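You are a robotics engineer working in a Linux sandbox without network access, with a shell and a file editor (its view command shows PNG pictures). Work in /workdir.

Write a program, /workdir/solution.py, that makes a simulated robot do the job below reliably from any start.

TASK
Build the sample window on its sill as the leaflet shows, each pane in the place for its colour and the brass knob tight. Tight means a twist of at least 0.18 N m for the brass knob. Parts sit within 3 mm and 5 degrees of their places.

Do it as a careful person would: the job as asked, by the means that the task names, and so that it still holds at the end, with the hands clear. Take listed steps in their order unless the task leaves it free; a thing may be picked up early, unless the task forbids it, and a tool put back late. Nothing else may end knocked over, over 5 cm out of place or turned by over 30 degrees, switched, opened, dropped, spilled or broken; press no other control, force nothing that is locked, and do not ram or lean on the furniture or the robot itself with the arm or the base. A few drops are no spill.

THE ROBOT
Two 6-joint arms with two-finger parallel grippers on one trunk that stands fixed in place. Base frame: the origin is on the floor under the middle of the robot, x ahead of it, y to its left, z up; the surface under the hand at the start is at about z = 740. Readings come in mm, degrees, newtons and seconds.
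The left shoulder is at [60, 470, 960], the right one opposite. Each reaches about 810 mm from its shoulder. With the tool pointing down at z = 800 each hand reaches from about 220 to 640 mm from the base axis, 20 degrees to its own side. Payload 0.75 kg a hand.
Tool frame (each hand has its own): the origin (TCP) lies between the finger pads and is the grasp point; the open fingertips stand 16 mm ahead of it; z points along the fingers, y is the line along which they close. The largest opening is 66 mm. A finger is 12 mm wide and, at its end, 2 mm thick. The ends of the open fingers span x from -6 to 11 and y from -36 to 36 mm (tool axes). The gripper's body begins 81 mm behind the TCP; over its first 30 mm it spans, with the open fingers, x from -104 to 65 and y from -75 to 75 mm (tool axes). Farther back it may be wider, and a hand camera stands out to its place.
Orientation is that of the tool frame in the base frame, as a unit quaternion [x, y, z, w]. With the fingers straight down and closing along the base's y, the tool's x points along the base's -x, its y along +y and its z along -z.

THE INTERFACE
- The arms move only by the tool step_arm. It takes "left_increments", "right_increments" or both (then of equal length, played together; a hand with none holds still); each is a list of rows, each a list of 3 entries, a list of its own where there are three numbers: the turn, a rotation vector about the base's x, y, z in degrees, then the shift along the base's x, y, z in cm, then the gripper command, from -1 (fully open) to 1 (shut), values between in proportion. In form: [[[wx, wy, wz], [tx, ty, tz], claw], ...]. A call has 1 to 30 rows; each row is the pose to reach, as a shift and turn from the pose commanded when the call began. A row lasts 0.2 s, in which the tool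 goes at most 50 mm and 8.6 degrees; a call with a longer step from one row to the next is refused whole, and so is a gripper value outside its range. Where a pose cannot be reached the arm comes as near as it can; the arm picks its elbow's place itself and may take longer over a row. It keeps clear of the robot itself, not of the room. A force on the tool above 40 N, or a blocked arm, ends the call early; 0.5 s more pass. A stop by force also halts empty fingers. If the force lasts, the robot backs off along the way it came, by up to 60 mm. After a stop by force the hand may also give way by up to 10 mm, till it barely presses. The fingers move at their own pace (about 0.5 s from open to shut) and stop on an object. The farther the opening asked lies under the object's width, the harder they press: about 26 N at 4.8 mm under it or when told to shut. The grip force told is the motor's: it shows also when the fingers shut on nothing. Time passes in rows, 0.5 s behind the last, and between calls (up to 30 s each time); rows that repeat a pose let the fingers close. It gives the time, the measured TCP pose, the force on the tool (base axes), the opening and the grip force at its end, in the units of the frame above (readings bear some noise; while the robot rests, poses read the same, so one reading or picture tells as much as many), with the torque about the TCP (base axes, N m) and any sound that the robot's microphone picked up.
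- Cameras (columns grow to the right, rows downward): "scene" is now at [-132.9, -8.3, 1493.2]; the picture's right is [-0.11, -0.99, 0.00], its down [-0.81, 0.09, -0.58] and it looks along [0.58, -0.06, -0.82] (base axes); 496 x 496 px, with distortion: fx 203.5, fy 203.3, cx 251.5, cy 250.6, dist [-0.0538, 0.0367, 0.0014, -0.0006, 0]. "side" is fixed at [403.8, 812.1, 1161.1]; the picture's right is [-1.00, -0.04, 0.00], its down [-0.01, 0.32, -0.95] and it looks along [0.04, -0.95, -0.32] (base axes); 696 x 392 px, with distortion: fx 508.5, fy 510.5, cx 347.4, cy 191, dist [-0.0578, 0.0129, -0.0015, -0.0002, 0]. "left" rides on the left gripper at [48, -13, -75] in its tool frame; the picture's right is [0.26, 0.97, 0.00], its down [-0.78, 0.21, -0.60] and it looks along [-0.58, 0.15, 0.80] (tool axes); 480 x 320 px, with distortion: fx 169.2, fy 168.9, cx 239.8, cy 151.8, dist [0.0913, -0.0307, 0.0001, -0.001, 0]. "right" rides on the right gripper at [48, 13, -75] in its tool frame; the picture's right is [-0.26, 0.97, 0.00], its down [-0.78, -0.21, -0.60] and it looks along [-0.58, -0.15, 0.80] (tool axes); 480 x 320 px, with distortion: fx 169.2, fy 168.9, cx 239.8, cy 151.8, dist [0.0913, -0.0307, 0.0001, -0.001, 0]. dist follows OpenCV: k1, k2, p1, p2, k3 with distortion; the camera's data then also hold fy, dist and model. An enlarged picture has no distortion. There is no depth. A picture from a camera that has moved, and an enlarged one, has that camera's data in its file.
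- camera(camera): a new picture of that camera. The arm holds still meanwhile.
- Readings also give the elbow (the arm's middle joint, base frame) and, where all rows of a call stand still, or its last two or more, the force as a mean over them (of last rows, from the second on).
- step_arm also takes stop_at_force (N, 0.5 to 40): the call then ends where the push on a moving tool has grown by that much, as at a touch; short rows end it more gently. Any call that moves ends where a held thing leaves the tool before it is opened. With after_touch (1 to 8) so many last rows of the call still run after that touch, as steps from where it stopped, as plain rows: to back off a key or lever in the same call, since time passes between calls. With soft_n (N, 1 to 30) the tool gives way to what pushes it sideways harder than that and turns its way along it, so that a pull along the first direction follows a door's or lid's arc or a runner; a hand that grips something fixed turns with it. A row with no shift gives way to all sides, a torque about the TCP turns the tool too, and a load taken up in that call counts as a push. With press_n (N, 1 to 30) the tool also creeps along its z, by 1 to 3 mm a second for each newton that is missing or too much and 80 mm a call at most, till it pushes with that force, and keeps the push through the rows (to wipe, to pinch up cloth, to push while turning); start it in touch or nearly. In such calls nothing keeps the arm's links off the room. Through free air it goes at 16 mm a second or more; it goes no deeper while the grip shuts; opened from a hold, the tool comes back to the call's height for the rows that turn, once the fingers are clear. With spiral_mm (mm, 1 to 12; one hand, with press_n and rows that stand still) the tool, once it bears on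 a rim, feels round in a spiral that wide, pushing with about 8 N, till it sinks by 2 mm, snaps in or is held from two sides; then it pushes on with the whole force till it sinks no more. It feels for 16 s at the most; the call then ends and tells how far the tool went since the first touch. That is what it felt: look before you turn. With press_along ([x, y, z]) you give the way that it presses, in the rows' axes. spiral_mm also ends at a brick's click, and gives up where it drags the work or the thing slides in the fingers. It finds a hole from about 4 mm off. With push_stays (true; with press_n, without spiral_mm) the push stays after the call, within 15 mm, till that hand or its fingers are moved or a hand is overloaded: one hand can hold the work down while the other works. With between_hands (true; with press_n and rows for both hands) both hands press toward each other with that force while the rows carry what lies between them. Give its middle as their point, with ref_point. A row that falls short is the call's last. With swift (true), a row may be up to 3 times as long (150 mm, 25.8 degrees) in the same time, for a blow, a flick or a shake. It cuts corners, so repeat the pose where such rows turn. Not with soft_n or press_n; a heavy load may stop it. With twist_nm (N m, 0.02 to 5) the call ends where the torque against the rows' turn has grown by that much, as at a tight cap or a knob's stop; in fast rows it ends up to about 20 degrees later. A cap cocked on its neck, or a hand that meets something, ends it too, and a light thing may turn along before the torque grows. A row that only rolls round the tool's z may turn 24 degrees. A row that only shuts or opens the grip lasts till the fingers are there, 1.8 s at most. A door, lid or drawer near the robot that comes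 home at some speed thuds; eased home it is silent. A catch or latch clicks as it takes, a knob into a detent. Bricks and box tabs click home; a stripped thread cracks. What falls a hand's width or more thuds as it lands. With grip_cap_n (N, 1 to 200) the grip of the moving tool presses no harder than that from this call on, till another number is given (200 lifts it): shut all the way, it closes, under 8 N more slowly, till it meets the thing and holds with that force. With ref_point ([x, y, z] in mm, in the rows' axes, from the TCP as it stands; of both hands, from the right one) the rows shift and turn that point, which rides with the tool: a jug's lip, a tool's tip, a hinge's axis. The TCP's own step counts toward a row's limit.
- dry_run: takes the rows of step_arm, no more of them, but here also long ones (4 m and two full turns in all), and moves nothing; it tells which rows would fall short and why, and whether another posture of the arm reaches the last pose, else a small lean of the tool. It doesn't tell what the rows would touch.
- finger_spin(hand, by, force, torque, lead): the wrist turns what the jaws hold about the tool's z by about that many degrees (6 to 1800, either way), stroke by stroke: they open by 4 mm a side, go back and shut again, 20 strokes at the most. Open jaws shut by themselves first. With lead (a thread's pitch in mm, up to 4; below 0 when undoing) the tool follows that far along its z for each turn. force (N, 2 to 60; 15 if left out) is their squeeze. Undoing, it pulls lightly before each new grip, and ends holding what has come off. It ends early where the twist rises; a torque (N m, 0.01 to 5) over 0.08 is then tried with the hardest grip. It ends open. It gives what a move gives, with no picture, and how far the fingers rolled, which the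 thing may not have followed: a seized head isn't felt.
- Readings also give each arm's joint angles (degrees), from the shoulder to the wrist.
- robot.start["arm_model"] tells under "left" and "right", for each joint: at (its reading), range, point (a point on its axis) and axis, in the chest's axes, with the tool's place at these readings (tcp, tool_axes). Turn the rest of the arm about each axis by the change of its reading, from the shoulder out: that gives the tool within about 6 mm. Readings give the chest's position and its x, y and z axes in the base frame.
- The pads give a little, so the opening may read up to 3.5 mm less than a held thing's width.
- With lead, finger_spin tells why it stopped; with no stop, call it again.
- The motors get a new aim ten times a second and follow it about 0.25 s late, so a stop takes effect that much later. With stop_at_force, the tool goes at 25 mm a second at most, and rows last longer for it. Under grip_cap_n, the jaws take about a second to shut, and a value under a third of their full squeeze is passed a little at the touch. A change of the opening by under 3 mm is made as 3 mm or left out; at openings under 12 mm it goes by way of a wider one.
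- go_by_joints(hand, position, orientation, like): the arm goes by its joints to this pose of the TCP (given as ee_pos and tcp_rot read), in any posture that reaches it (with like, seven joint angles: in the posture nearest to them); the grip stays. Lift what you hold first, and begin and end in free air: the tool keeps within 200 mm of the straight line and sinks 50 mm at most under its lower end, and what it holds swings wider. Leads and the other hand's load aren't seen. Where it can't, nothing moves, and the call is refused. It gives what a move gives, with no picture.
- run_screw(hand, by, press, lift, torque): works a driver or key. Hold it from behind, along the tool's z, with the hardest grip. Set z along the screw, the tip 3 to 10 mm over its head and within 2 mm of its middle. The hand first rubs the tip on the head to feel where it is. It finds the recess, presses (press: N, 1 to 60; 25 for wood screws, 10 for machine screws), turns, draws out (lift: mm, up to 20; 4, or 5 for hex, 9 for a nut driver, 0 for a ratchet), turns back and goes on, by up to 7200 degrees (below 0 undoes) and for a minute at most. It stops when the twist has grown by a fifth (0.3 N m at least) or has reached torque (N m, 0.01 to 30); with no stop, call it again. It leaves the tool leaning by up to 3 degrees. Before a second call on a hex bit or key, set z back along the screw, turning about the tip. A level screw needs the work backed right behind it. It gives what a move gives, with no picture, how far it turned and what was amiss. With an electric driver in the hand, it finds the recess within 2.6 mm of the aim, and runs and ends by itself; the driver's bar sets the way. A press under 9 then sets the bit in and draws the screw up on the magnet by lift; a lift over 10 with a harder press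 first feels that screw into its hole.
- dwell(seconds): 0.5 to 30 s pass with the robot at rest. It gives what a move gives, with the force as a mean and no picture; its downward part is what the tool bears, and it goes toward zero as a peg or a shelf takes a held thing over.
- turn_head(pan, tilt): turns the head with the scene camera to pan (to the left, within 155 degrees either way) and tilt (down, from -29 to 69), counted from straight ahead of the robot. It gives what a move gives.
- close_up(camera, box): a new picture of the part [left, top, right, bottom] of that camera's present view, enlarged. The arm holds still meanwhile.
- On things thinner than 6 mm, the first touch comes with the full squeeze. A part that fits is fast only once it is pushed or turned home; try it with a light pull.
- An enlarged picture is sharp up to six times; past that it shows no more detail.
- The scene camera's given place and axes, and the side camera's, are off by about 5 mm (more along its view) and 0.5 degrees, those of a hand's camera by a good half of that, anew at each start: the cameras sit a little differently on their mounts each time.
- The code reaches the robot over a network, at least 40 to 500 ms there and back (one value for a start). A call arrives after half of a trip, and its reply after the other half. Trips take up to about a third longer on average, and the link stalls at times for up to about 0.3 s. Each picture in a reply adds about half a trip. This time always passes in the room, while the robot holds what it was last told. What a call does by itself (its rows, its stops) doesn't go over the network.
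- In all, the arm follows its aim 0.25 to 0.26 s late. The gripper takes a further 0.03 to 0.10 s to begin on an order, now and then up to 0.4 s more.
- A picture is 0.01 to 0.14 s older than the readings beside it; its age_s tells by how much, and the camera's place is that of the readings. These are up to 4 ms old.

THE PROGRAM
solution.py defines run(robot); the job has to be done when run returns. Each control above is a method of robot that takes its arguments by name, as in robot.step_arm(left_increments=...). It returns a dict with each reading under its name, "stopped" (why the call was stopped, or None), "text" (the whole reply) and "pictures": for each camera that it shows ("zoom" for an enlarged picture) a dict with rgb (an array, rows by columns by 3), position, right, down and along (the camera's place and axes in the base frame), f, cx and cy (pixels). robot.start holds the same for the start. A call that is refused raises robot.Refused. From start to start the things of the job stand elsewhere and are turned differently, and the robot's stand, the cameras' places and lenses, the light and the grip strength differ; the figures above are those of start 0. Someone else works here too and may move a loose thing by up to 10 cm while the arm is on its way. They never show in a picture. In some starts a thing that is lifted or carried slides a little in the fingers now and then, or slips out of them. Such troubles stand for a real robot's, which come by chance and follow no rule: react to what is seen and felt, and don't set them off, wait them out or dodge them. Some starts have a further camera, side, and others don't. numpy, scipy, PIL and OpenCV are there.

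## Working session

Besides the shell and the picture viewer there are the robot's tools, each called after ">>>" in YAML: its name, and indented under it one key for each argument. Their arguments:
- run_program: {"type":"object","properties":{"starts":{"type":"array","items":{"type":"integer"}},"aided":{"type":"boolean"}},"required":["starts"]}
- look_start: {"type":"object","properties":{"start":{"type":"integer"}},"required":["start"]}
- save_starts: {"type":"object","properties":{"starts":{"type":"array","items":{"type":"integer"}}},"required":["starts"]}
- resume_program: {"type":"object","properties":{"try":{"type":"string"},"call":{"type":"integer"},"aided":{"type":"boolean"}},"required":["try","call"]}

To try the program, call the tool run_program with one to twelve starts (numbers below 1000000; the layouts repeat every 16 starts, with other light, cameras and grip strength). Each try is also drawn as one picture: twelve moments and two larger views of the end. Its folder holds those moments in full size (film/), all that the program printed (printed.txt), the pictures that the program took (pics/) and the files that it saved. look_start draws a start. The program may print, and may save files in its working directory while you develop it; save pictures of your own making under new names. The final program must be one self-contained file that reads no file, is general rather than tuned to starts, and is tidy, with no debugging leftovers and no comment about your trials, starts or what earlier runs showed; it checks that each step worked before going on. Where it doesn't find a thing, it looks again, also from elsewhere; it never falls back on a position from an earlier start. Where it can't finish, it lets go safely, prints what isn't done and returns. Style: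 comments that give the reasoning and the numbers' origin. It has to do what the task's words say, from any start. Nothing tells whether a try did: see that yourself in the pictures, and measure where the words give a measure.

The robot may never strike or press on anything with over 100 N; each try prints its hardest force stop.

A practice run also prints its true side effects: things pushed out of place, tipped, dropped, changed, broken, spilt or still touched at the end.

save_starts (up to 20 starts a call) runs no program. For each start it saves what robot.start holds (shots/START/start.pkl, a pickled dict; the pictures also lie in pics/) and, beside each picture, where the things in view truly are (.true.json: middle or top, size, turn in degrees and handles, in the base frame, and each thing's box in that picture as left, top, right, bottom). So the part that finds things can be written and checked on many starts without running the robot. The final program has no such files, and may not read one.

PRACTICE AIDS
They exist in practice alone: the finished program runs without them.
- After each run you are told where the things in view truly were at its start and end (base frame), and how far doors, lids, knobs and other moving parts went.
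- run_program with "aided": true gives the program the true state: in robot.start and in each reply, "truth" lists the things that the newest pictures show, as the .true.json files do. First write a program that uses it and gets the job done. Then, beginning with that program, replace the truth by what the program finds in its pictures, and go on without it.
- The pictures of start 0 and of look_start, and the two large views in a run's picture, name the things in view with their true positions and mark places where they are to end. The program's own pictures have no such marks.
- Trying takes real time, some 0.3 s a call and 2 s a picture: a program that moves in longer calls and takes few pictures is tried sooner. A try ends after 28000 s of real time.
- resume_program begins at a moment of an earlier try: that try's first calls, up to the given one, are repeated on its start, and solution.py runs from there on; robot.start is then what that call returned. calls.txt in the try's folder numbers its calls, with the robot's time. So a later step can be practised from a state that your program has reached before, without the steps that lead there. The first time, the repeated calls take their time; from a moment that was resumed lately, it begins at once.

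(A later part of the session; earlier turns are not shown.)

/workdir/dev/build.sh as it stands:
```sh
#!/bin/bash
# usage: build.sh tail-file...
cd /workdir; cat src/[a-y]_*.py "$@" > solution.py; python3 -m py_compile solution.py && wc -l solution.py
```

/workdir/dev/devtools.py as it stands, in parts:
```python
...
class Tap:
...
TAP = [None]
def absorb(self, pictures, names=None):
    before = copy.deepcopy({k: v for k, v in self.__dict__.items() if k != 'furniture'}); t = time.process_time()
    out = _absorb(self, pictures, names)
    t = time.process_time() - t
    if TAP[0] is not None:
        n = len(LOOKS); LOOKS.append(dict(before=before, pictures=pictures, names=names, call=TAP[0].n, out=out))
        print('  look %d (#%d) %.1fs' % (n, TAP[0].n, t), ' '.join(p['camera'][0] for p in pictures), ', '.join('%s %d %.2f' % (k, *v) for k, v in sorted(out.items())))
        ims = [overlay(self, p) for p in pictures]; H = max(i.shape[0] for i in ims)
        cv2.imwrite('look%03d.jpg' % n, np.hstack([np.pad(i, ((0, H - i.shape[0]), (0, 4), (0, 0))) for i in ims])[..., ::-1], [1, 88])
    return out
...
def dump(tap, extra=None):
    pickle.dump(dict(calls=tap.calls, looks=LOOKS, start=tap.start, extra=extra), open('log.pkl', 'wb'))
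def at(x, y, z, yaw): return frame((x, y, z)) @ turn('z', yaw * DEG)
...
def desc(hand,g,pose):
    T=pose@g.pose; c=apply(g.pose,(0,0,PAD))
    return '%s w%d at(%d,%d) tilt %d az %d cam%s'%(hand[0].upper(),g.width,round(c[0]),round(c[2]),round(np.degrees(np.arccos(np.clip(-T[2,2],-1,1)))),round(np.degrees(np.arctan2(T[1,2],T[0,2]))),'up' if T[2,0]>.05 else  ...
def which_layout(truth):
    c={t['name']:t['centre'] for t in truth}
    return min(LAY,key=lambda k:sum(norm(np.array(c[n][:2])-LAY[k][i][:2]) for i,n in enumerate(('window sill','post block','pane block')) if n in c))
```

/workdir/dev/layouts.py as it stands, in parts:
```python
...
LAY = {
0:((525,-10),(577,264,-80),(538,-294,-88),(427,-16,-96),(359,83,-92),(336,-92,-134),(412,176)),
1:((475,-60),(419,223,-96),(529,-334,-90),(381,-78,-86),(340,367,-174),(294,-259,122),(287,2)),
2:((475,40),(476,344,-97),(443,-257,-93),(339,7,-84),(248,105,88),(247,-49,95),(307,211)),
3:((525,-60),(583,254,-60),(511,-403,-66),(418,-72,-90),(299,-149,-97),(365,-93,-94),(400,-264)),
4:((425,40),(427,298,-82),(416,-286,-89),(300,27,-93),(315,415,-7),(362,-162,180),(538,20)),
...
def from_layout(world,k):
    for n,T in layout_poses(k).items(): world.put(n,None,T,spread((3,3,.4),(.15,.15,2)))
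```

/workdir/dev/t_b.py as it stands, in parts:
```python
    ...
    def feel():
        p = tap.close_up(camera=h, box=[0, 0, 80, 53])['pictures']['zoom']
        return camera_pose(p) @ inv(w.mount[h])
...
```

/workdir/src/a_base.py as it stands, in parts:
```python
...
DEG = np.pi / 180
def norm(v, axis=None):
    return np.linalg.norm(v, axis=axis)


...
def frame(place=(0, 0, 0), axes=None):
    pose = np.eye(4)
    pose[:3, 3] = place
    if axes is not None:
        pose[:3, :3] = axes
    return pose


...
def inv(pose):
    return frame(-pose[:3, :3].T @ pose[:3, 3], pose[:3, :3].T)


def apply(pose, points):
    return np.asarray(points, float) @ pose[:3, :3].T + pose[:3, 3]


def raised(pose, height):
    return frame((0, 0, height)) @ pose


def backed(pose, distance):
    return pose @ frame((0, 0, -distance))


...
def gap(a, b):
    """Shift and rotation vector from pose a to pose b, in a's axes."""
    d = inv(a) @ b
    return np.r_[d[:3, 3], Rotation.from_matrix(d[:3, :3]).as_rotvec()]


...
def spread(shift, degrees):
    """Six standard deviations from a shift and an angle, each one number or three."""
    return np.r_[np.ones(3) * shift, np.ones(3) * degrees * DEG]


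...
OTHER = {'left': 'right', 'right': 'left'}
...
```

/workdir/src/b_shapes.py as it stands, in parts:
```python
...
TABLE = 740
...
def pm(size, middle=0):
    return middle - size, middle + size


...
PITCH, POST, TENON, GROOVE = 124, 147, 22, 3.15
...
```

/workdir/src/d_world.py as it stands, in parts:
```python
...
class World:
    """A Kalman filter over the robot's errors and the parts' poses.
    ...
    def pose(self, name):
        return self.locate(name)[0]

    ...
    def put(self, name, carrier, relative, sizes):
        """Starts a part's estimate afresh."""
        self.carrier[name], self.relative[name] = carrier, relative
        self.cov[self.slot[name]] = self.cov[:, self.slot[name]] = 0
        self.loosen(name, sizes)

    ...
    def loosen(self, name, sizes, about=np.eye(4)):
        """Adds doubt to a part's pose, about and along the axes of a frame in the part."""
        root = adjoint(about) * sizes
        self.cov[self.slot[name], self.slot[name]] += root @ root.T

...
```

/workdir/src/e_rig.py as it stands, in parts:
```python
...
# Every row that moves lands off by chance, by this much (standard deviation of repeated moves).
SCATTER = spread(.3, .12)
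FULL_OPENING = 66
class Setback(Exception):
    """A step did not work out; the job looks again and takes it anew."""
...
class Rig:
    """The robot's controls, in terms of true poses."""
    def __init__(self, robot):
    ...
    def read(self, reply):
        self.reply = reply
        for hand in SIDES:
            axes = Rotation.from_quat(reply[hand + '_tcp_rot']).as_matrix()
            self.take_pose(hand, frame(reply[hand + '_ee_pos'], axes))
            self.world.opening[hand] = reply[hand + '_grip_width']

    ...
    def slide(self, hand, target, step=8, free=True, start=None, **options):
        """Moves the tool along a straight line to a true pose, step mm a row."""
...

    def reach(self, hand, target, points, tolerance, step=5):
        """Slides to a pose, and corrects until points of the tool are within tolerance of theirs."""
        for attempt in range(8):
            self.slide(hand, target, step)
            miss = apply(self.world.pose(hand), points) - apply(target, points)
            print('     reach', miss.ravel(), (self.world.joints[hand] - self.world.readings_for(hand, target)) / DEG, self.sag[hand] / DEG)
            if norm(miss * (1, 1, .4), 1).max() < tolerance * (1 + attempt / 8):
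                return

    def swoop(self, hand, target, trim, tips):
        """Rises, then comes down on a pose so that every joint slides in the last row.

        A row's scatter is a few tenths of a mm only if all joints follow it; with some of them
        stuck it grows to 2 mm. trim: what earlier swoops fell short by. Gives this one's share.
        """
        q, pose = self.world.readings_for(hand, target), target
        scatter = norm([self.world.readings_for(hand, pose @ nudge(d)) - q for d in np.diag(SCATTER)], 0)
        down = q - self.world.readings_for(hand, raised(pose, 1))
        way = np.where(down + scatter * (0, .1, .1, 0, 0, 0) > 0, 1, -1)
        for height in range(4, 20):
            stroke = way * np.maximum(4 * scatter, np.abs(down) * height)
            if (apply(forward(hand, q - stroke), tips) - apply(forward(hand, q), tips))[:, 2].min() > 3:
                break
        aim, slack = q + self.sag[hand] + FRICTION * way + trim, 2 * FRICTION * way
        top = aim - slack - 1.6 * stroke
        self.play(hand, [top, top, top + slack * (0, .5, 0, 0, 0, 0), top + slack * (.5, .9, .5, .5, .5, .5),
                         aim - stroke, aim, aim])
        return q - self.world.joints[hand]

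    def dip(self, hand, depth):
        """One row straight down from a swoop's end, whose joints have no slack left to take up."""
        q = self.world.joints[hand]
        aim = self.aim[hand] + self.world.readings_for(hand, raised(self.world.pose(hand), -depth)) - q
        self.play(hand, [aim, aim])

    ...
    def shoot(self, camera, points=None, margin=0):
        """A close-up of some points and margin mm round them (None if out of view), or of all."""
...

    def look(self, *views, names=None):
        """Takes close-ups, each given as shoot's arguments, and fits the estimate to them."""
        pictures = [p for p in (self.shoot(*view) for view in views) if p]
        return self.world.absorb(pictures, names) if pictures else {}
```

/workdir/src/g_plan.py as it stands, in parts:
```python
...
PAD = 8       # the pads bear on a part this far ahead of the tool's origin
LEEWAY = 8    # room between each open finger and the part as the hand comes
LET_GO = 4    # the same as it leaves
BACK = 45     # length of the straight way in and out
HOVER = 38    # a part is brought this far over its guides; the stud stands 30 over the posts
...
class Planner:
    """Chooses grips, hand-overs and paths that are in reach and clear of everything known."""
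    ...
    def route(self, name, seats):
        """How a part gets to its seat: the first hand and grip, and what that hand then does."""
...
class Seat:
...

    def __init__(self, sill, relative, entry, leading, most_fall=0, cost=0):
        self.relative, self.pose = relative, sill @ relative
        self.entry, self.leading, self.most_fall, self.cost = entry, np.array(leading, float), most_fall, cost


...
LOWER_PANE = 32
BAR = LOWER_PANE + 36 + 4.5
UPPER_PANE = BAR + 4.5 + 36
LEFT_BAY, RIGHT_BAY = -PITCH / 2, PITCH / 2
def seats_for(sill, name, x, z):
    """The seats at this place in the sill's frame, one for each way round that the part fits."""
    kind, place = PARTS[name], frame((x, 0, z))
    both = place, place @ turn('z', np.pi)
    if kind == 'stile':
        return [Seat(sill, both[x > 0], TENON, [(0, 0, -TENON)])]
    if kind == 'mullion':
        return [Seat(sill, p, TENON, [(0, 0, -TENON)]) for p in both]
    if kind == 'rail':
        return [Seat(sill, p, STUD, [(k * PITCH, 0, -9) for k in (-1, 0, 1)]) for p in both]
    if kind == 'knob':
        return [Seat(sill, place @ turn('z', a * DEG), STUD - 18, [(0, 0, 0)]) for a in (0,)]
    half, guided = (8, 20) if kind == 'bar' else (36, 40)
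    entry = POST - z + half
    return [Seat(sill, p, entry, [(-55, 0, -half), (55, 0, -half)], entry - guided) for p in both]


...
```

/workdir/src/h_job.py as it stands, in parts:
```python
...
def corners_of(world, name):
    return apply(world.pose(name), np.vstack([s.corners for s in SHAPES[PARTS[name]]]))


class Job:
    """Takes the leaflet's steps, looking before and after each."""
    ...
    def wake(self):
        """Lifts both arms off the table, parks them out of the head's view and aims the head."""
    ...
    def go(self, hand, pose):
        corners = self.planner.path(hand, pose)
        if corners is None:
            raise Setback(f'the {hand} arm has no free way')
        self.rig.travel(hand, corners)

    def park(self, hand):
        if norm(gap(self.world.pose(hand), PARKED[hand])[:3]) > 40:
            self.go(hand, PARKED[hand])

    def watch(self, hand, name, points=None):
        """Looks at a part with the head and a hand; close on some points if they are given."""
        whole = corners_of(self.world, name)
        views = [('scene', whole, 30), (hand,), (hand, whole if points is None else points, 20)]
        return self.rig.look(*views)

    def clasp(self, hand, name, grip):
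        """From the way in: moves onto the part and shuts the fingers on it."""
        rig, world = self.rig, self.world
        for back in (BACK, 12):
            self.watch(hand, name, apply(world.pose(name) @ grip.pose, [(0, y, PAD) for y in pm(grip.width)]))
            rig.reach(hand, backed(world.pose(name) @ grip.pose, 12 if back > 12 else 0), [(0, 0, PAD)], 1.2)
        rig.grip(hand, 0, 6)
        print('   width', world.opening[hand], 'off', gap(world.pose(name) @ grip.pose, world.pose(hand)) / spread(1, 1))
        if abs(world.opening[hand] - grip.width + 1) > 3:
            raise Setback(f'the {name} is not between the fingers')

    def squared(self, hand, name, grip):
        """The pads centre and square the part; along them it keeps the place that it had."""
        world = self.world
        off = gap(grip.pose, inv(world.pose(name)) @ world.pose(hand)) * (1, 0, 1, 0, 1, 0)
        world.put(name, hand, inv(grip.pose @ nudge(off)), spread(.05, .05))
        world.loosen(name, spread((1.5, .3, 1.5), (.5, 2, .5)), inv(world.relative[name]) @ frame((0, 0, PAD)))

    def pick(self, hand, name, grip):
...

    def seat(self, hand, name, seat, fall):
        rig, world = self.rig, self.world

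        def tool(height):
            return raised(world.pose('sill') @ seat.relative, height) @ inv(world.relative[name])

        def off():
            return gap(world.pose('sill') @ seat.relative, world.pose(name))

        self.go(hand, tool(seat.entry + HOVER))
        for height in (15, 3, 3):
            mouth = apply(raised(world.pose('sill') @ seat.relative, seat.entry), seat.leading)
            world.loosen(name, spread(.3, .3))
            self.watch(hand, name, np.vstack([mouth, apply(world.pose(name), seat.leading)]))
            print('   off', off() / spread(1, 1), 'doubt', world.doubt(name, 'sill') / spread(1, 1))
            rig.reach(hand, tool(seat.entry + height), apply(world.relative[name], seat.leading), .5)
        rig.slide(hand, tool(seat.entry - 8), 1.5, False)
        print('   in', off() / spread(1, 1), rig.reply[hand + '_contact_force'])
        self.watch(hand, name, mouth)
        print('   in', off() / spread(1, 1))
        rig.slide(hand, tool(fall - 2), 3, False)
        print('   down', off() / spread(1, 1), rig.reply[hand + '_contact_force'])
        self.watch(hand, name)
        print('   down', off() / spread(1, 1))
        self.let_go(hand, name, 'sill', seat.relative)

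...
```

```bash
cd /workdir; python3 - <<'E'
p='/workdir/src/e_rig.py'; s=open(p).read()
a=s.index('    def reach(self'); b=s.index('    def swoop(self')
s=s[:a]+'''    def reach(self, hand, target, points, tolerance, step=5):
        """Slides to a pose, and corrects until points of the tool are within tolerance of theirs."""
        for attempt in range(8):
            self.slide(hand, target, step)
            miss = apply(self.world.pose(hand), points) - apply(target, points)
            print('     reach', miss.ravel())
            if norm(miss * (1, 1, .6), 1).max() < tolerance * (1 + attempt / 8):
                return

'''+s[b:]
s=s.replace('''                         aim - stroke, aim, aim])
        return q - self.world.joints[hand]
''','''                         aim - stroke, aim, aim])
        self.feel(hand)
        return q - self.world.joints[hand]
''')
s=s.replace('''    def look(self, *views''','''    def feel(self, hand):
        """Reads the hand's pose from a picture, which gives it with less noise than a move does."""
        self.shoot(hand)

    def look(self, *views''')
s=s.replace('SCATTER = spread(.3, .12)','SCATTER = spread(.4, .1)')
open(p,'w').write(s)

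p='/workdir/src/h_job.py'; s=open(p).read()
a=s.index('    def seat(self')
s=s[:a]+'''    def hand_over(self, giver, name, pose, grip):
        rig, world, taker = self.rig, self.world, OTHER[giver]
        self.go(giver, pose @ inv(world.relative[name]))
        world.loosen(name, spread(1, 1), inv(world.relative[name]))
        self.watch(giver, name)
        rig.grip(taker, grip.width + 2 * LEEWAY, 3)
        self.go(taker, backed(world.pose(name) @ grip.pose, BACK))
        self.clasp(taker, name, grip)
        rig.grip(giver, world.opening[giver] + 2 * LET_GO + 1, 4)
        self.squared(taker, name, grip)
        rig.slide(giver, backed(world.pose(giver), BACK), 6)
        self.park(giver)
        self.watch(taker, name)

    def seat(self, hand, name, seat, fall):
        rig, world = self.rig, self.world

        def tool(height):
            return raised(world.pose('sill') @ seat.relative, height) @ inv(world.relative[name])

        def off():
            """The leading points against the mouths of their guides, in the sill's axes."""
            sill = world.pose('sill')
            return (apply(inv(sill) @ world.pose(name), seat.leading)
                    - apply(raised(seat.relative, seat.entry), seat.leading))

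        def look(slip=.2):
            world.loosen(name, spread(slip, slip), inv(world.relative[name]) @ frame((0, 0, PAD)))
            mouths = apply(raised(world.pose('sill') @ seat.relative, seat.entry), seat.leading)
            rig.look(('scene', corners_of(world, 'sill'), 0), ('scene', mouths, 50), (hand,), (hand, mouths, 25))
            print('      seen', off().ravel(), 'tilt', gap(world.pose('sill') @ seat.relative, world.pose(name))[3:] / DEG,
                  'hand', gap(inv(held), inv(world.relative[name])) / spread(1, 1), rig.reply[hand + '_contact_force'])

        held = world.relative[name]
        self.go(hand, tool(seat.entry + HOVER))
        look(1.5)
        rig.slide(hand, tool(seat.entry + 14))
        print('   q', world.joints[hand] / DEG)
        trim, swoops = np.zeros(6), 0
        for attempt in range(6):
            for k in range(10):
                height = 6 if swoops < 2 else 1.5
                swoops += 1
                trim += rig.swoop(hand, tool(seat.entry + height), trim, apply(world.relative[name], seat.leading)) / min(swoops, 6)
                print('     swoop', off().ravel())
                if height > 2:
                    look()
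                elif (np.abs(off()[:, :2]) < np.array(seat.play) * (1 + k / 8)).all() and off()[:, 2].max() < 2.8:
                    break
            rig.dip(hand, off()[:, 2].mean() + 4.5)
            look(.5)
            if off()[:, 2].max() > -3.5:
                rig.dip(hand, 3)
                look(.5)
            if off()[:, 2].max() < -3.5:
                break
            rig.slide(hand, tool(seat.entry + 12), 4)
            look(1)
        else:
            raise Setback(f'the {name} does not go in')
        rig.slide(hand, tool(seat.entry - 12), 1.5, False)
        look(.5)
        rig.slide(hand, tool(fall - 1), 3, False)
        look(.5)
        print('   let go at', off()[:, 2] + seat.entry)
        self.let_go(hand, name, 'sill', seat.relative)

    def let_go(self, hand, name, carrier, relative):
        rig, world = self.rig, self.world
        rig.grip(hand, world.opening[hand] + 2 * LET_GO + 1, 4)
        world.put(name, carrier, relative, spread((.7, .7, 2), .7))
        rig.slide(hand, backed(world.pose(hand), BACK), 6)
        self.watch(hand, name)
        print('   left', gap(world.pose(carrier) @ relative, world.pose(name)) / spread(1, 1))

    def fit(self, name, x, z):
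        world = self.world
        while True:
            hand, grip, act = self.planner.route(name, seats_for(world.pose('sill'), name, x, z))
            print(name, desc(hand, grip, world.pose(name)), act[0], act[2:] if act[0] == 'seat' else '')
            self.park(OTHER[hand])
            if world.carrier[name] != hand:
                self.pick(hand, name, grip)
            if act[0] == 'seat':
                return self.seat(hand, name, *act[1:])
            self.hand_over(hand, name, *act[1:])


'''
s=s.replace('''        for back in (BACK, 12):
            self.watch(hand, name, apply(world.pose(name) @ grip.pose, [(0, y, PAD) for y in pm(grip.width)]))
            rig.reach(hand, backed(world.pose(name) @ grip.pose, 12 if back > 12 else 0), [(0, 0, PAD)], 1.2)
''','''        for back, tolerance in ((22, 4), (0, 1.5)):
            self.watch(hand, name, apply(world.pose(name) @ grip.pose, [(0, y, PAD) for y in pm(grip.width)]))
            rig.reach(hand, backed(world.pose(name) @ grip.pose, back), [(0, 0, PAD)], tolerance)
''')
open(p,'w').write(s)

p='/workdir/src/g_plan.py'; s=open(p).read()
s=s.replace('''    def __init__(self, sill, relative, entry, leading, most_fall=0, cost=0):
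        self.relative, self.pose = relative, sill @ relative
''','''    def __init__(self, sill, relative, entry, leading, play, most_fall=0, cost=0):
        self.relative, self.pose, self.play = relative, sill @ relative, play
''')
s=s.replace("[(0, 0, -TENON)])","[(0, 0, -TENON)], (.8, .8))").replace("for k in (-1, 0, 1)]) for p","for k in (-1, 0, 1)], (.6, .6)) for p").replace("[(0, 0, 0)]) for a","[(0, 0, 0)], (.6, .6)) for a").replace("(55, 0, -half)], entry - guided)","(55, 0, -half)], (.8, .5), entry - guided)")
open(p,'w').write(s)
E
cat >> dev/devtools.py <<'E'
def save_state(job, tap, label):
    d = dict(world={k: v for k, v in job.world.__dict__.items() if k != 'furniture'}, rig={k: v for k, v in job.rig.__dict__.items() if k not in ('robot', 'world', 'reply')},
             job={k: v for k, v in job.__dict__.items() if k not in ('robot', 'rig', 'world', 'planner')}, call=tap.n)
    d['rig']['lenses'] = {c: dict(p, rgb=np.broadcast_to(np.uint8(0), p['rgb'].shape).shape) for c, p in d['rig']['lenses'].items()}
    pickle.dump(d, open('state_%s.pkl' % label.replace(' ', '_'), 'wb')); print('== %s (call %d, %.0f s)' % (label, tap.n, job.rig.reply['clock']))
def load_state(tap, blob):
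    import base64, zlib
    d = pickle.loads(zlib.decompress(base64.b64decode(blob))); job = Job.__new__(Job); rig = Rig.__new__(Rig); w = World(); w.__dict__.update(d['world'])
    rig.__dict__.update(d['rig']); rig.lenses = {c: dict(p, rgb=np.zeros(p['rgb'], np.uint8)) for c, p in rig.lenses.items()}
    rig.robot, rig.world = tap, w; job.__dict__.update(d['job']); job.robot, job.rig, job.world, job.planner = tap, rig, w, Planner(w); tap.n = d['call']
    rig.read(tap.dwell(seconds=.5)); return job
E
cat > dev/t_a.py <<'E'
import traceback
def run(robot):
    tap = Tap(robot); TAP[0] = tap
    try:
        if STATE: job = load_state(tap, STATE); w = job.world
        else:
            job = Job(tap); w = job.world
            k = which_layout(robot.start['truth']); from_layout(w, k)
            w.put('leaflet', None, at(LAY[k][0][0] + 270, LAY[k][0][1], 740, -90), spread(.01, .01))
            job.wake()
            job.rig.look(*[('scene', [(x, y + dy, z) for x, z in ((200, TABLE), (740, TABLE), (680, 950)) for dy in (-220, 220)]) for y in (380, 0, -380)])
            job.rig.look(('left',), ('right',))
        todo = [('mullion', 0, 0), ('far stile', -PITCH, 0), ('near stile', PITCH, 0), ('bronze', RIGHT_BAY, LOWER_PANE), ('frosted', LEFT_BAY, LOWER_PANE),
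                ('first bar', LEFT_BAY, BAR), ('second bar', RIGHT_BAY, BAR), ('green', RIGHT_BAY, UPPER_PANE), ('blue', LEFT_BAY, UPPER_PANE), ('rail', 0, POST + 9)]
        for name, x, z in todo[:UPTO]:
            if w.carrier[name] == 'sill': continue
            save_state(job, tap, name); job.fit(name, x, z)
        save_state(job, tap, 'end')
    except Exception: traceback.print_exc(file=__import__('sys').stdout)
    dump(tap); print('\n' * 3000)
E
cat > dev/mk.sh <<'E'
#!/bin/bash
# usage: mk.sh tail upto [state.pkl]
cd /workdir; python3 - "$2" "$3" > /tmp/state.py <<'P'
import sys,zlib,base64,pickle
print('UPTO =',sys.argv[1])
if sys.argv[2]:
    b=open(sys.argv[2],'rb').read(); print('STATE =',repr(base64.b64encode(zlib.compress(b)).decode())); print('call',pickle.loads(b)['call'],file=sys.stderr)
else: print('STATE = None')
P
dev/build.sh dev/devtools.py dev/layouts.py /tmp/state.py $1
E
cat > dev/p.sh <<'E'
#!/bin/bash
grep -v -e '^$' -e '  look ' runs/$1*/printed.txt | cut -c1-${2:-190}
E
chmod +x dev/*.sh; dev/mk.sh dev/t_a.py 4
```

```text
1394 solution.py
```

>>> run_program:
  starts: [0]
  aided: true

```text
start 0: the program ran to its end; ended at 325 s after 273 calls; force stops 0; side effects: none; picture: runs/017_start0/film.png
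truly, at the start (base frame, mm): window stile middle [646.0, 276.0, 837.0], turned -80.0 degrees; window mullion middle [577.0, 264.0, 845.0], turned -80.0 degrees; window stile middle [508.0, 252.0, 837.0], turned 100.0 degrees; frosted pane middle [563.0, -293.0, 781.0], turned -88.0 degrees; bronze pane middle [463.0, -296.0, 781.0], turned -88.0 degrees; tinted pane middle [613.0, -291.0, 781.0], turned -88.0 degrees; solar pane middle [513.0, -294.0, 781.0], turned -88.0 degrees; glazing bar middle [359.0, 83.0, 748.0], turned -92.0 degrees; glazing bar middle [336.0, -92.0, 748.0], turned -134.0 degrees; head rail middle [427.0, -16.0, 749.0], turned -96.0 degrees; brass knob middle [412.0, 176.0, 752.0], turned 57.0 degrees; post block middle [577.0, 264.0, 754.0], turned -80.0 degrees; window sill middle [525.0, -10.0, 755.0], turned -90.0 degrees; pane block middle [538.0, -294.0, 750.0], turned -88.0 degrees
truly, at the end (base frame, mm): window stile middle [525.0, 114.0, 839.0], turned -90.0 degrees; window mullion middle [525.0, -10.0, 847.0], turned -90.0 degrees; window stile middle [525.0, -134.0, 839.0], turned 90.0 degrees; frosted pane middle [563.0, -293.0, 781.0], turned -88.0 degrees; bronze pane middle [525.0, -72.0, 802.0], turned -90.0 degrees; tinted pane middle [613.0, -291.0, 781.0], turned -88.0 degrees; solar pane middle [513.0, -294.0, 781.0], turned -88.0 degrees; glazing bar middle [359.0, 83.0, 748.0], turned -92.0 degrees; glazing bar middle [336.0, -92.0, 748.0], turned -134.0 degrees; head rail middle [427.0, -16.0, 749.0], turned -96.0 degrees; brass knob middle [412.0, 176.0, 752.0], turned 57.0 degrees; window sill middle [525.0, -10.0, 755.0], turned -90.0 degrees; pane block middle [538.0, -294.0, 750.0], turned -88.0 degrees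; leaflet middle [827.0, -95.0, 873.0], turned -99.0 degrees; post block middle [575.0, 264.0, 754.0], turned -80.0 degrees
```

```bash
cd /workdir; dev/p.sh 017
```

```text
== mullion (call 11, 8 s)
mullion L w24 at(0,85) tilt 40 az -81 camup seat (np.int64(0),)
     reach [ 1.21 -0.54  0.61]
     reach [-2.32 -0.18 -1.32]
     reach [-0.94  0.41 -1.23]
   width 23.2 off [-0.81  0.42  0.22 -0.14 -0.24  0.1 ]
      seen [-1.41 -4.14 33.97] tilt [-0.73  0.55  0.13] hand [-0.01  0.05  0.19  0.03  0.03  0.2 ] [-2.5, 2.5, -1.3]
   q [ -36.57   58.79   35.03  -33.94   66.6  -117.03]
     swoop [0.93 0.42 6.79]
      seen [0.82 0.75 6.15] tilt [ 0.1  -0.03  0.16] hand [ 0.06 -0.01  0.11  0.08  0.05  0.27] [5.7, -3.9, 4.7]
     swoop [-0.11 -0.35  3.8 ]
      seen [-0.42 -0.5   3.32] tilt [-0.27  0.05 -0.01] hand [ 0.12 -0.04  0.    0.13  0.07  0.23] [5.4, -4.1, 4.3]
     swoop [-0.12 -0.63  0.71]
      seen [ 0.14  0.18 -5.16] tilt [0.16 0.22 0.2 ] hand [ 0.2  -0.08 -0.19  0.04  0.14  0.33] [6.7, -4.2, 5.7]
      seen [ -0.03  -0.2  -12.92] tilt [-0.04  0.14 -0.06] hand [ 0.13  0.03 -0.05  0.2   0.31  0.35] [4.8, -3.1, -2.6]
      seen [  0.33  -0.11 -21.95] tilt [-0.1   0.35  0.18] hand [-0.03  0.1  -0.09  0.37  1.1   0.5 ] [21.3, -14.3, 0.2]
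   let go at [0.05]
   left [0.19 0.18 0.03 0.34 0.05 0.04]
== far stile (call 69, 74 s)
far stile L w26 at(0,132) tilt 20 az 10 camup seat (np.int64(0),)
     reach [ 0.63 -0.82 -1.63]
     reach [1.48 0.1  1.27]
     reach [ 0.47 -0.71  1.58]
   width 25.5 off [ 0.75  1.03 -1.83 -0.14 -0.01 -0.02]
      seen [ 0.56 -2.89 31.96] tilt [-0.14  0.4  -0.25] hand [-0.   -0.08 -0.07  0.13 -0.27  0.02] [3.4, -1.5, 0.3]
   q [-41.93  39.39  54.69  13.83  72.87 136.89]
     swoop [0.36 0.63 5.51]
      seen [-0.84  0.66  4.75] tilt [-0.01  0.27 -0.07] hand [ 0.11 -0.08 -0.27 -0.08 -0.19 -0.02] [-2.5, 1.6, 1.5]
     swoop [0.05 0.42 6.49]
      seen [-0.11  0.33  5.8 ] tilt [ 0.04 -0.1  -0.02] hand [ 0.17 -0.11 -0.36 -0.07 -0.22 -0.12] [4.4, -4.3, 5.5]
     swoop [0.69 0.48 1.79]
      seen [ 0.81  0.75 -3.91] tilt [ 0.12 -0.21  0.25] hand [ 0.28 -0.15 -0.51  0.13 -0.25  0.13] [4.0, -3.8, 6.1]
      seen [  0.37   0.51 -12.97] tilt [ 0.02 -0.03  0.05] hand [ 0.26 -0.1  -0.56  0.23 -0.41 -0.09] [7.0, -6.8, 0.5]
      seen [  0.85   0.58 -21.16] tilt [ 0.27 -0.41 -0.06] hand [ 0.24 -0.02 -0.39  0.57 -0.76 -0.09] [-2.3, 1.8, -0.8]
   let go at [0.84]
   left [-0.19  0.43  0.19  0.25  0.11  0.06]
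== near stile (call 127, 140 s)
near stile L w24 at(0,60) tilt 50 az -80 camup pass 
     reach [0.34 0.37 0.42]
     reach [0.3  0.1  0.35]
   width 23.2 off [ 0.4  -0.29 -0.38  0.06 -0.02 -0.19]
     reach [-0.69  0.53 -2.57]
     reach [ 1.15 -0.72 -0.83]
   width 23.2 off [-0.57  0.11  0.51  0.   -0.16 -0.06]
near stile R w24 at(0,131) tilt 30 az 40 camup seat (np.int64(0),)
      seen [-1.59 -1.71 41.74] tilt [ 0.53 -0.01 -0.35] hand [-0.47 -0.03  0.89 -0.08 -0.42 -0.36] [-15.1, -7.6, -6.9]
   q [ 25.8   34.96  65.77  30.12  66.95 109.16]
     swoop [1.74 1.95 7.34]
      seen [1.03 1.16 6.87] tilt [-0.21  0.09 -0.1 ] hand [-0.36  0.05  0.59 -0.16 -0.57 -0.43] [3.6, 2.6, 5.9]
     swoop [-0.98 -2.07  4.67]
      seen [-1.11 -2.21  4.49] tilt [ 0.39 -0.16 -0.06] hand [-0.38  0.05  0.53 -0.17 -0.63 -0.43] [4.5, 2.4, 5.2]
     swoop [-0.88 -0.15  0.67]
      seen [ 0.56  0.68 -2.6 ] tilt [-0.14  0.35 -0.  ] hand [-0.44 -0.03  0.74 -0.16 -0.28 -0.25] [-0.8, -0.6, 7.3]
      seen [ 1.41  0.55 -6.36] tilt [-0.15  0.61 -0.03] hand [-0.32  0.01  0.45 -0.14 -0.02 -0.26] [4.1, 2.9, 6.1]
      seen [  0.71   0.21 -11.62] tilt [0.11 0.15 0.04] hand [-0.31  0.04  0.19 -0.32  0.06 -0.26] [12.4, 5.4, 2.8]
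      seen [  1.05   0.72 -21.9 ] tilt [ 0.09  0.63 -0.05] hand [-0.52 -0.09  0.39 -0.39  0.84 -0.27] [5.5, 2.6, -0.2]
   let go at [0.1]
   left [ 0.09 -0.18 -0.07 -0.04  0.09 -0.29]
== bronze (call 214, 263 s)
bronze R w5 at(0,28) tilt 30 az 92 camup seat (np.int64(63),)
     reach [ 0.07  0.05 -1.05]
     reach [-0.08 -0.46  0.41]
   width 4.2 off [-0.05  0.18 -0.84  0.   -0.04  0.02]
      seen [ 2.63 -2.35 29.26  2.6  -2.82 31.78] tilt [-0.9  -1.31 -0.26] hand [ 0.06 -0.23  0.51 -0.27  0.27 -0.24] [3.3, 1.8, -2.2]
   q [ 31.51  42.21  42.77  27.11  78.22 121.88]
     swoop [ 1.12 -0.05  3.93  1.11 -0.43  4.24]
      seen [ 0.24  0.13  3.27  0.24 -0.22  3.36] tilt [ 0.39 -0.05 -0.18] hand [ 0.11 -0.   -0.48  0.07  0.18 -0.01] [29.7, 18.2, 4.4]
     swoop [0.91 0.25 7.93 0.91 0.17 8.05]
      seen [1.06 0.01 7.91 1.06 0.11 8.39] tilt [-0.16 -0.25  0.05] hand [-0.03  0.   -0.56  0.03  0.37  0.09] [29.9, 18.8, 5.4]
     swoop [-0.07  0.53  3.86 -0.07  0.55  3.47]
     swoop [ 0.24 -0.07  3.47  0.24  0.02  2.99]
     swoop [-0.03 -0.35 -0.04 -0.03 -0.16 -0.12]
      seen [ 0.48 -0.43 -4.62  0.48  0.22 -4.27] tilt [ 0.01 -0.18  0.34] hand [ 0.06  0.08 -0.73  0.25  0.55  0.43] [6.6, 4.0, 5.7]
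      seen [ 0.45  1.08 -9.93  0.45  1.23 -9.5 ] tilt [ 0.39 -0.23  0.08] hand [ 0.21  0.07 -0.55  0.49  0.78  0.56] [10.8, 5.7, 1.6]
      seen [  1.     1.61 -87.8    1.     1.46 -88.19] tilt [ 0.62  0.2  -0.08] hand [-0.06  0.12 -0.9   0.84  0.51  0.71] [-10.8, -6.5, -3.4]
   let go at [63.2  62.81]
   left [-0.4  -0.01 -0.77 -0.05  0.15  0.07]
== end (call 273, 325 s)
```

```bash
cd /workdir; dev/mk.sh dev/t_a.py 10 runs/017_start0/state_end.pkl
```

```text
1394 solution.py
call 273
```

>>> resume_program:
  try: "017_start0"
  call: 273
  aided: true

```text
start 0: the program ran to its end; ended at 785 s after 403 calls; force stops 0; side effects: none; picture: runs/018_start0/film.png
truly, at the start (base frame, mm): window stile middle [646.0, 276.0, 837.0], turned -80.0 degrees; window mullion middle [577.0, 264.0, 845.0], turned -80.0 degrees; window stile middle [508.0, 252.0, 837.0], turned 100.0 degrees; frosted pane middle [563.0, -293.0, 781.0], turned -88.0 degrees; bronze pane middle [463.0, -296.0, 781.0], turned -88.0 degrees; tinted pane middle [613.0, -291.0, 781.0], turned -88.0 degrees; solar pane middle [513.0, -294.0, 781.0], turned -88.0 degrees; glazing bar middle [359.0, 83.0, 748.0], turned -92.0 degrees; glazing bar middle [336.0, -92.0, 748.0], turned -134.0 degrees; head rail middle [427.0, -16.0, 749.0], turned -96.0 degrees; brass knob middle [412.0, 176.0, 752.0], turned 57.0 degrees; post block middle [577.0, 264.0, 754.0], turned -80.0 degrees; window sill middle [525.0, -10.0, 755.0], turned -90.0 degrees; pane block middle [538.0, -294.0, 750.0], turned -88.0 degrees
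truly, at the end (base frame, mm): window stile middle [525.0, 114.0, 840.0], turned -90.0 degrees; window mullion middle [525.0, -10.0, 847.0], turned -90.0 degrees; window stile middle [525.0, -134.0, 839.0], turned 90.0 degrees; frosted pane middle [525.0, 53.0, 802.0], turned -90.0 degrees; bronze pane middle [525.0, -71.0, 802.0], turned -90.0 degrees; tinted pane middle [525.0, 52.0, 884.0], turned -90.0 degrees; solar pane middle [526.0, -72.0, 884.0], turned -90.0 degrees; glazing bar middle [525.0, 52.0, 843.0], turned -90.0 degrees; glazing bar middle [525.0, -72.0, 843.0], turned -90.0 degrees; head rail middle [525.0, -10.0, 926.0], turned -90.0 degrees; brass knob middle [412.0, 176.0, 752.0], turned 57.0 degrees; window sill middle [525.0, -10.0, 755.0], turned -90.0 degrees; pane block middle [538.0, -294.0, 750.0], turned -88.0 degrees; leaflet middle [827.0, -95.0, 873.0], turned -99.0 degrees; post block middle [575.0, 264.0, 754.0], turned -80.0 degrees
```

```bash
cd /workdir; dev/p.sh 018 | grep -v -e reach -e swoop
```

```text
== frosted (call 274, 326 s)
frosted R w5 at(0,28) tilt 60 az 92 camdn seat (np.int64(93),)
   width 4.2 off [-0.46 -1.05 -0.64  0.22 -0.02 -0.2 ]
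      seen [-1.13 -7.7  40.07 -1.14 -6.43 39.29] tilt [-0.74  0.4   0.66] hand [ 2.1   0.02  2.53  0.17  0.61 -0.43] [0.2, 0.7, -1.6]
   q [ 35.87  52.72  37.9   55.63  58.85 -67.97]
      seen [-1.44 -1.37  6.56 -1.44 -1.21  6.04] tilt [-0.15  0.27  0.09] hand [ 2.4   0.32  2.3   0.33  0.56 -0.7 ] [7.0, 4.6, 5.0]
      seen [ 0.31 -0.64  7.1   0.31 -1.05  6.74] tilt [-0.11  0.19 -0.21] hand [ 2.64  0.37  2.54  0.37  0.85 -0.79] [6.8, 5.0, 4.9]
      seen [ 1.05 -0.62 -2.79  1.04 -0.67 -1.39] tilt [-0.26 -0.73 -0.03] hand [ 1.58  0.17  3.52  0.29  0.14 -1.25] [3.2, 2.5, 5.1]
      seen [ 1.6  -0.78 -6.93  1.58 -0.81 -5.23] tilt [-0.45 -0.89 -0.02] hand [ 1.51  0.34  3.28  0.43  0.02 -1.52] [6.4, 3.4, 6.2]
      seen [ -0.56  -1.61 -13.08  -0.56  -1.02 -12.74] tilt [-0.05 -0.18  0.31] hand [ 1.6   0.32  2.9   0.46 -0.13 -1.46] [-14.1, -10.1, -5.3]
      seen [  0.37  -0.98 -56.31   0.36  -0.16 -56.91] tilt [-0.68  0.31  0.43] hand [ 1.72  1.3   2.34  1.06 -0.07 -1.93] [11.2, 7.2, -1.5]
   let go at [94.69 94.09]
   left [ 0.   -0.04 -0.42 -0.12  0.27 -0.27]
== first bar (call 337, 396 s)
first bar L w20 at(0,4) tilt 30 az -92 camdn seat (np.float64(41.5),)
   width 19.4 off [-0.38  0.46  0.08  0.02 -0.17  0.05]
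      seen [-2.44 -0.69 33.15 -2.45 -1.12 32.08] tilt [-0.19  0.56 -0.22] hand [-0.27  0.21  0.67  0.42 -0.01 -0.25] [16.1, -11.6, 4.4]
   q [-34.56  49.62  38.3  -24.33  76.96  58.91]
      seen [ 1.28 -0.06  2.1   1.28 -0.18  1.9 ] tilt [-0.08  0.11 -0.06] hand [-0.33  0.19  0.91  0.41  0.05 -0.14] [-3.3, 2.3, 3.3]
      seen [-1.1  -1.6   7.82 -1.1  -1.15  7.73] tilt [0.25 0.05 0.23] hand [-0.52  0.28  1.25  0.43 -0.04 -0.16] [5.3, -4.4, 6.5]
      seen [-0.15 -0.41 -3.98 -0.15 -0.15 -3.83] tilt [-0.55 -0.08  0.14] hand [-0.34  0.02  0.85  0.09  0.06  0.26] [5.8, -5.1, 5.8]
      seen [  0.36   0.08 -14.08   0.36  -0.5  -13.59] tilt [ 0.25 -0.25 -0.31] hand [-0.3   0.12  1.1   0.18  0.28  0.14] [12.7, -9.6, 1.4]
      seen [ -0.54   0.26 -45.78  -0.54   0.1  -46.51] tilt [ 0.2   0.38 -0.09] hand [-0.4  -0.06  1.31  0.32 -0.15 -0.  ] [17.1, -12.4, 1.1]
   let go at [36.72 35.99]
   left [-0.34  0.3   0.43 -0.05  0.11  0.03]
== second bar (call 403, 472 s)
second bar R w20 at(17,4) tilt 20 az 45 camdn seat (np.float64(26.5),)
   width 19.0 off [-0.02 -0.03  0.17  0.1  -0.01 -0.15]
      seen [ 3.81 -0.44 35.42  3.78 -0.53 37.58] tilt [-0.09 -1.12 -0.05] hand [-0.07 -0.2   0.19 -0.35 -0.73 -0.  ] [-11.2, -6.5, -4.7]
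   q [ 32.86  45.4   43.95  19.81  78.88 -57.32]
      seen [ 1.01 -0.68  5.64  1.   -1.44  4.31] tilt [-0.22  0.69 -0.4 ] hand [ 0.   -0.13 -0.01 -0.34 -0.23 -0.06] [5.8, 3.8, 5.8]
      seen [ 0.36 -2.03  5.04  0.36 -1.48  4.69] tilt [0.03 0.18 0.29] hand [-0.01 -0.13 -0.29 -0.29 -0.06  0.03] [-8.4, -5.3, -0.3]
      seen [ 0.48 -0.69 -5.55  0.48 -0.14 -6.08] tilt [-0.26  0.27  0.29] hand [ 0.07 -0.09 -0.53 -0.23  0.14  0.11] [6.9, 3.1, 6.6]
      seen [ -0.75  -1.98 -18.23  -0.77  -0.19 -19.13] tilt [-0.    0.47  0.93] hand [ 0.81  0.26 -2.74 -0.22  0.79  1.08] [8.5, 5.9, -1.0]
      seen [ -0.22  -2.15 -58.86  -0.22  -2.32 -58.78] tilt [-0.42 -0.04 -0.09] hand [ 0.67 -0.14 -3.19 -0.08  0.72  1.11] [13.4, 8.0, 0.7]
   let go at [23.64 23.72]
   left [-0.06  0.39  0.4   0.14 -0.15  0.16]
== green (call 465, 543 s)
green R w5 at(0,28) tilt 30 az 91 camup seat (np.float64(0.0),)
   width 4.2 off [ 0.09  0.03 -1.21  0.07  0.04 -0.  ]
      seen [ 1.32  0.21 35.83  1.32  1.03 36.2 ] tilt [ 0.11 -0.19  0.43] hand [-0.54 -0.08  0.42 -0.02 -0.16  0.49] [5.6, 4.1, 1.1]
   q [ 31.38  43.11  41.46  27.4   79.12 122.9 ]
      seen [ 0.54  0.94  5.81  0.53 -0.09  5.85] tilt [-0.29 -0.02 -0.54] hand [-0.67 -0.11 -0.17 -0.13 -0.27  0.15] [30.0, 18.9, 5.4]
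      seen [-0.09  0.33  5.33 -0.09  0.92  5.54] tilt [ 0.02 -0.11  0.31] hand [-0.63 -0.06 -0.5  -0.14 -0.13  0.17] [31.2, 18.9, 6.1]
      seen [ 0.17  0.23 -1.63  0.16  0.73 -1.19] tilt [ 0.18 -0.23  0.26] hand [-0.82 -0.17 -0.35 -0.15  0.25  0.24] [28.1, 17.1, 4.6]
      seen [ 0.16  1.2  -5.79  0.16  0.67 -5.05] tilt [ 0.4  -0.39 -0.28] hand [-0.88 -0.05 -0.18  0.13  0.5   0.1 ] [27.6, 16.9, 4.3]
      seen [ 1.52  2.4  -9.16  1.52  1.91 -9.69] tilt [ 0.41  0.27 -0.26] hand [-0.52  0.   -0.23  0.35  0.23  0.32] [14.5, 9.1, 3.9]
      seen [ -0.01  -0.18 -67.69  -0.01  -0.17 -68.04] tilt [-0.73  0.18  0.01] hand [-0.76 -0.21  0.46 -0.32  0.11 -0.13] [0.2, 0.9, -0.8]
   let go at [2.31 1.96]
   left [-0.16  0.31  0.8   0.09  0.32 -0.17]
== blue (call 532, 614 s)
blue R w5 at(21,28) tilt 40 az 92 camup pass 
   width 4.2 off [ 0.6   0.97  0.19 -0.03  0.06  0.07]
   width 4.2 off [-0.95 -0.26  0.66 -0.02 -0.27 -0.1 ]
blue L w5 at(-21,28) tilt 40 az -80 camup seat (np.float64(3.0),)
      seen [-0.52 -2.08 40.03 -0.52 -2.33 39.61] tilt [-0.17  0.22 -0.13] hand [ 0.07 -0.06  0.13  0.21  0.22  0.17] [-16.7, 10.0, -8.0]
   q [ -29.64   39.94   50.01  -35.01   72.56 -112.83]
      seen [ 1.19 -0.31  3.24  1.19 -0.59  3.25] tilt [ 0.18 -0.   -0.15] hand [ 0.18 -0.05 -0.17  0.05  0.09 -0.19] [-3.1, 0.6, 2.9]
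      seen [-0.49 -0.09  5.96 -0.5  -0.22  5.6 ] tilt [ 0.24  0.19 -0.07] hand [ 0.33 -0.05 -0.11 -0.06  0.12 -0.38] [4.8, -3.0, 5.8]
      seen [-0.03  0.04 -6.19 -0.03  0.22 -5.68] tilt [ 0.29 -0.27  0.1 ] hand [ 0.62  0.01 -0.55 -0.32 -0.23 -0.65] [5.2, -4.0, 6.1]
      seen [ -1.72  -1.   -16.58  -1.73  -0.37 -17.8 ] tilt [-0.46  0.64  0.33] hand [ 0.63 -0.05 -0.57 -0.36 -0.02 -0.67] [-10.3, 6.0, -5.4]
      seen [ -0.08  -0.54 -69.99  -0.08  -0.16 -70.51] tilt [-0.34  0.27  0.2 ] hand [ 0.77 -0.18 -0.83 -0.19  0.15 -0.4 ] [9.2, -5.2, 0.6]
   let go at [ 0.01 -0.51]
   left [ 0.38 -0.13  0.18  0.53 -0.36  0.29]
== rail (call 612, 713 s)
rail R w28 at(20,4) tilt 40 az 83 camdn seat (np.int64(0),)
   width 27.4 off [ 0.37 -0.38  0.08  0.14  0.07  0.25]
      seen [ 2.27 -3.69 41.43  2.26 -3.13 42.07  2.26 -2.57 42.7 ] tilt [ 0.42 -0.29  0.26] hand [-1.71 -0.01  1.29 -0.32 -0.03  0.25] [-17.9, -10.6, -8.0]
   q [ 32.81  45.16  44.31  36.56  69.21 -61.27]
      seen [ 0.96 -0.37  0.76  0.95 -1.11  1.35  0.95 -1.85  1.93] tilt [-1.36 -0.27 -0.35] hand [-0.93 -0.02  1.05  0.34 -0.03 -0.28] [0.5, -1.5, 3.2]
      seen [-0.85  0.39  5.84 -0.85  1.24  5.45 -0.85  2.09  5.06] tilt [-0.02  0.18  0.39] hand [-0.59 -0.01  0.74  0.38  0.01 -0.31] [1.1, 0.6, 4.0]
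      seen [-0.8  -0.76 -3.48 -0.81 -0.57 -3.77 -0.81 -0.37 -4.05] tilt [-0.05  0.13  0.09] hand [-0.37 -0.02  0.47  0.29 -0.02 -0.24] [4.2, 2.7, 5.8]
      seen [-0.38 -0.88 -8.87 -0.38 -0.79 -8.59 -0.38 -0.69 -8.32] tilt [-0.21 -0.13  0.04] hand [-0.45 -0.01  0.61  0.34 -0.06 -0.28] [7.2, 3.8, 6.0]
      seen [  0.81  -0.14 -13.66   0.81  -0.58 -13.19   0.81  -1.02 -12.71] tilt [-0.31 -0.22 -0.2 ] hand [-0.32 -0.    0.5   0.32 -0.07 -0.26] [-13.1, -9.1, -5.7]
      seen [  0.42  -0.69 -30.18   0.42  -0.76 -29.9    0.42  -0.83 -29.61] tilt [ 0.18 -0.13 -0.03] hand [-0.46 -0.01  0.44 -0.01 -0.25  0.05] [-13.8, -9.1, -4.2]
   let go at [-0.18  0.1   0.39]
   left [ 0.05 -0.45  0.4   0.35 -0.02 -0.01]
== end (call 676, 784 s)
```

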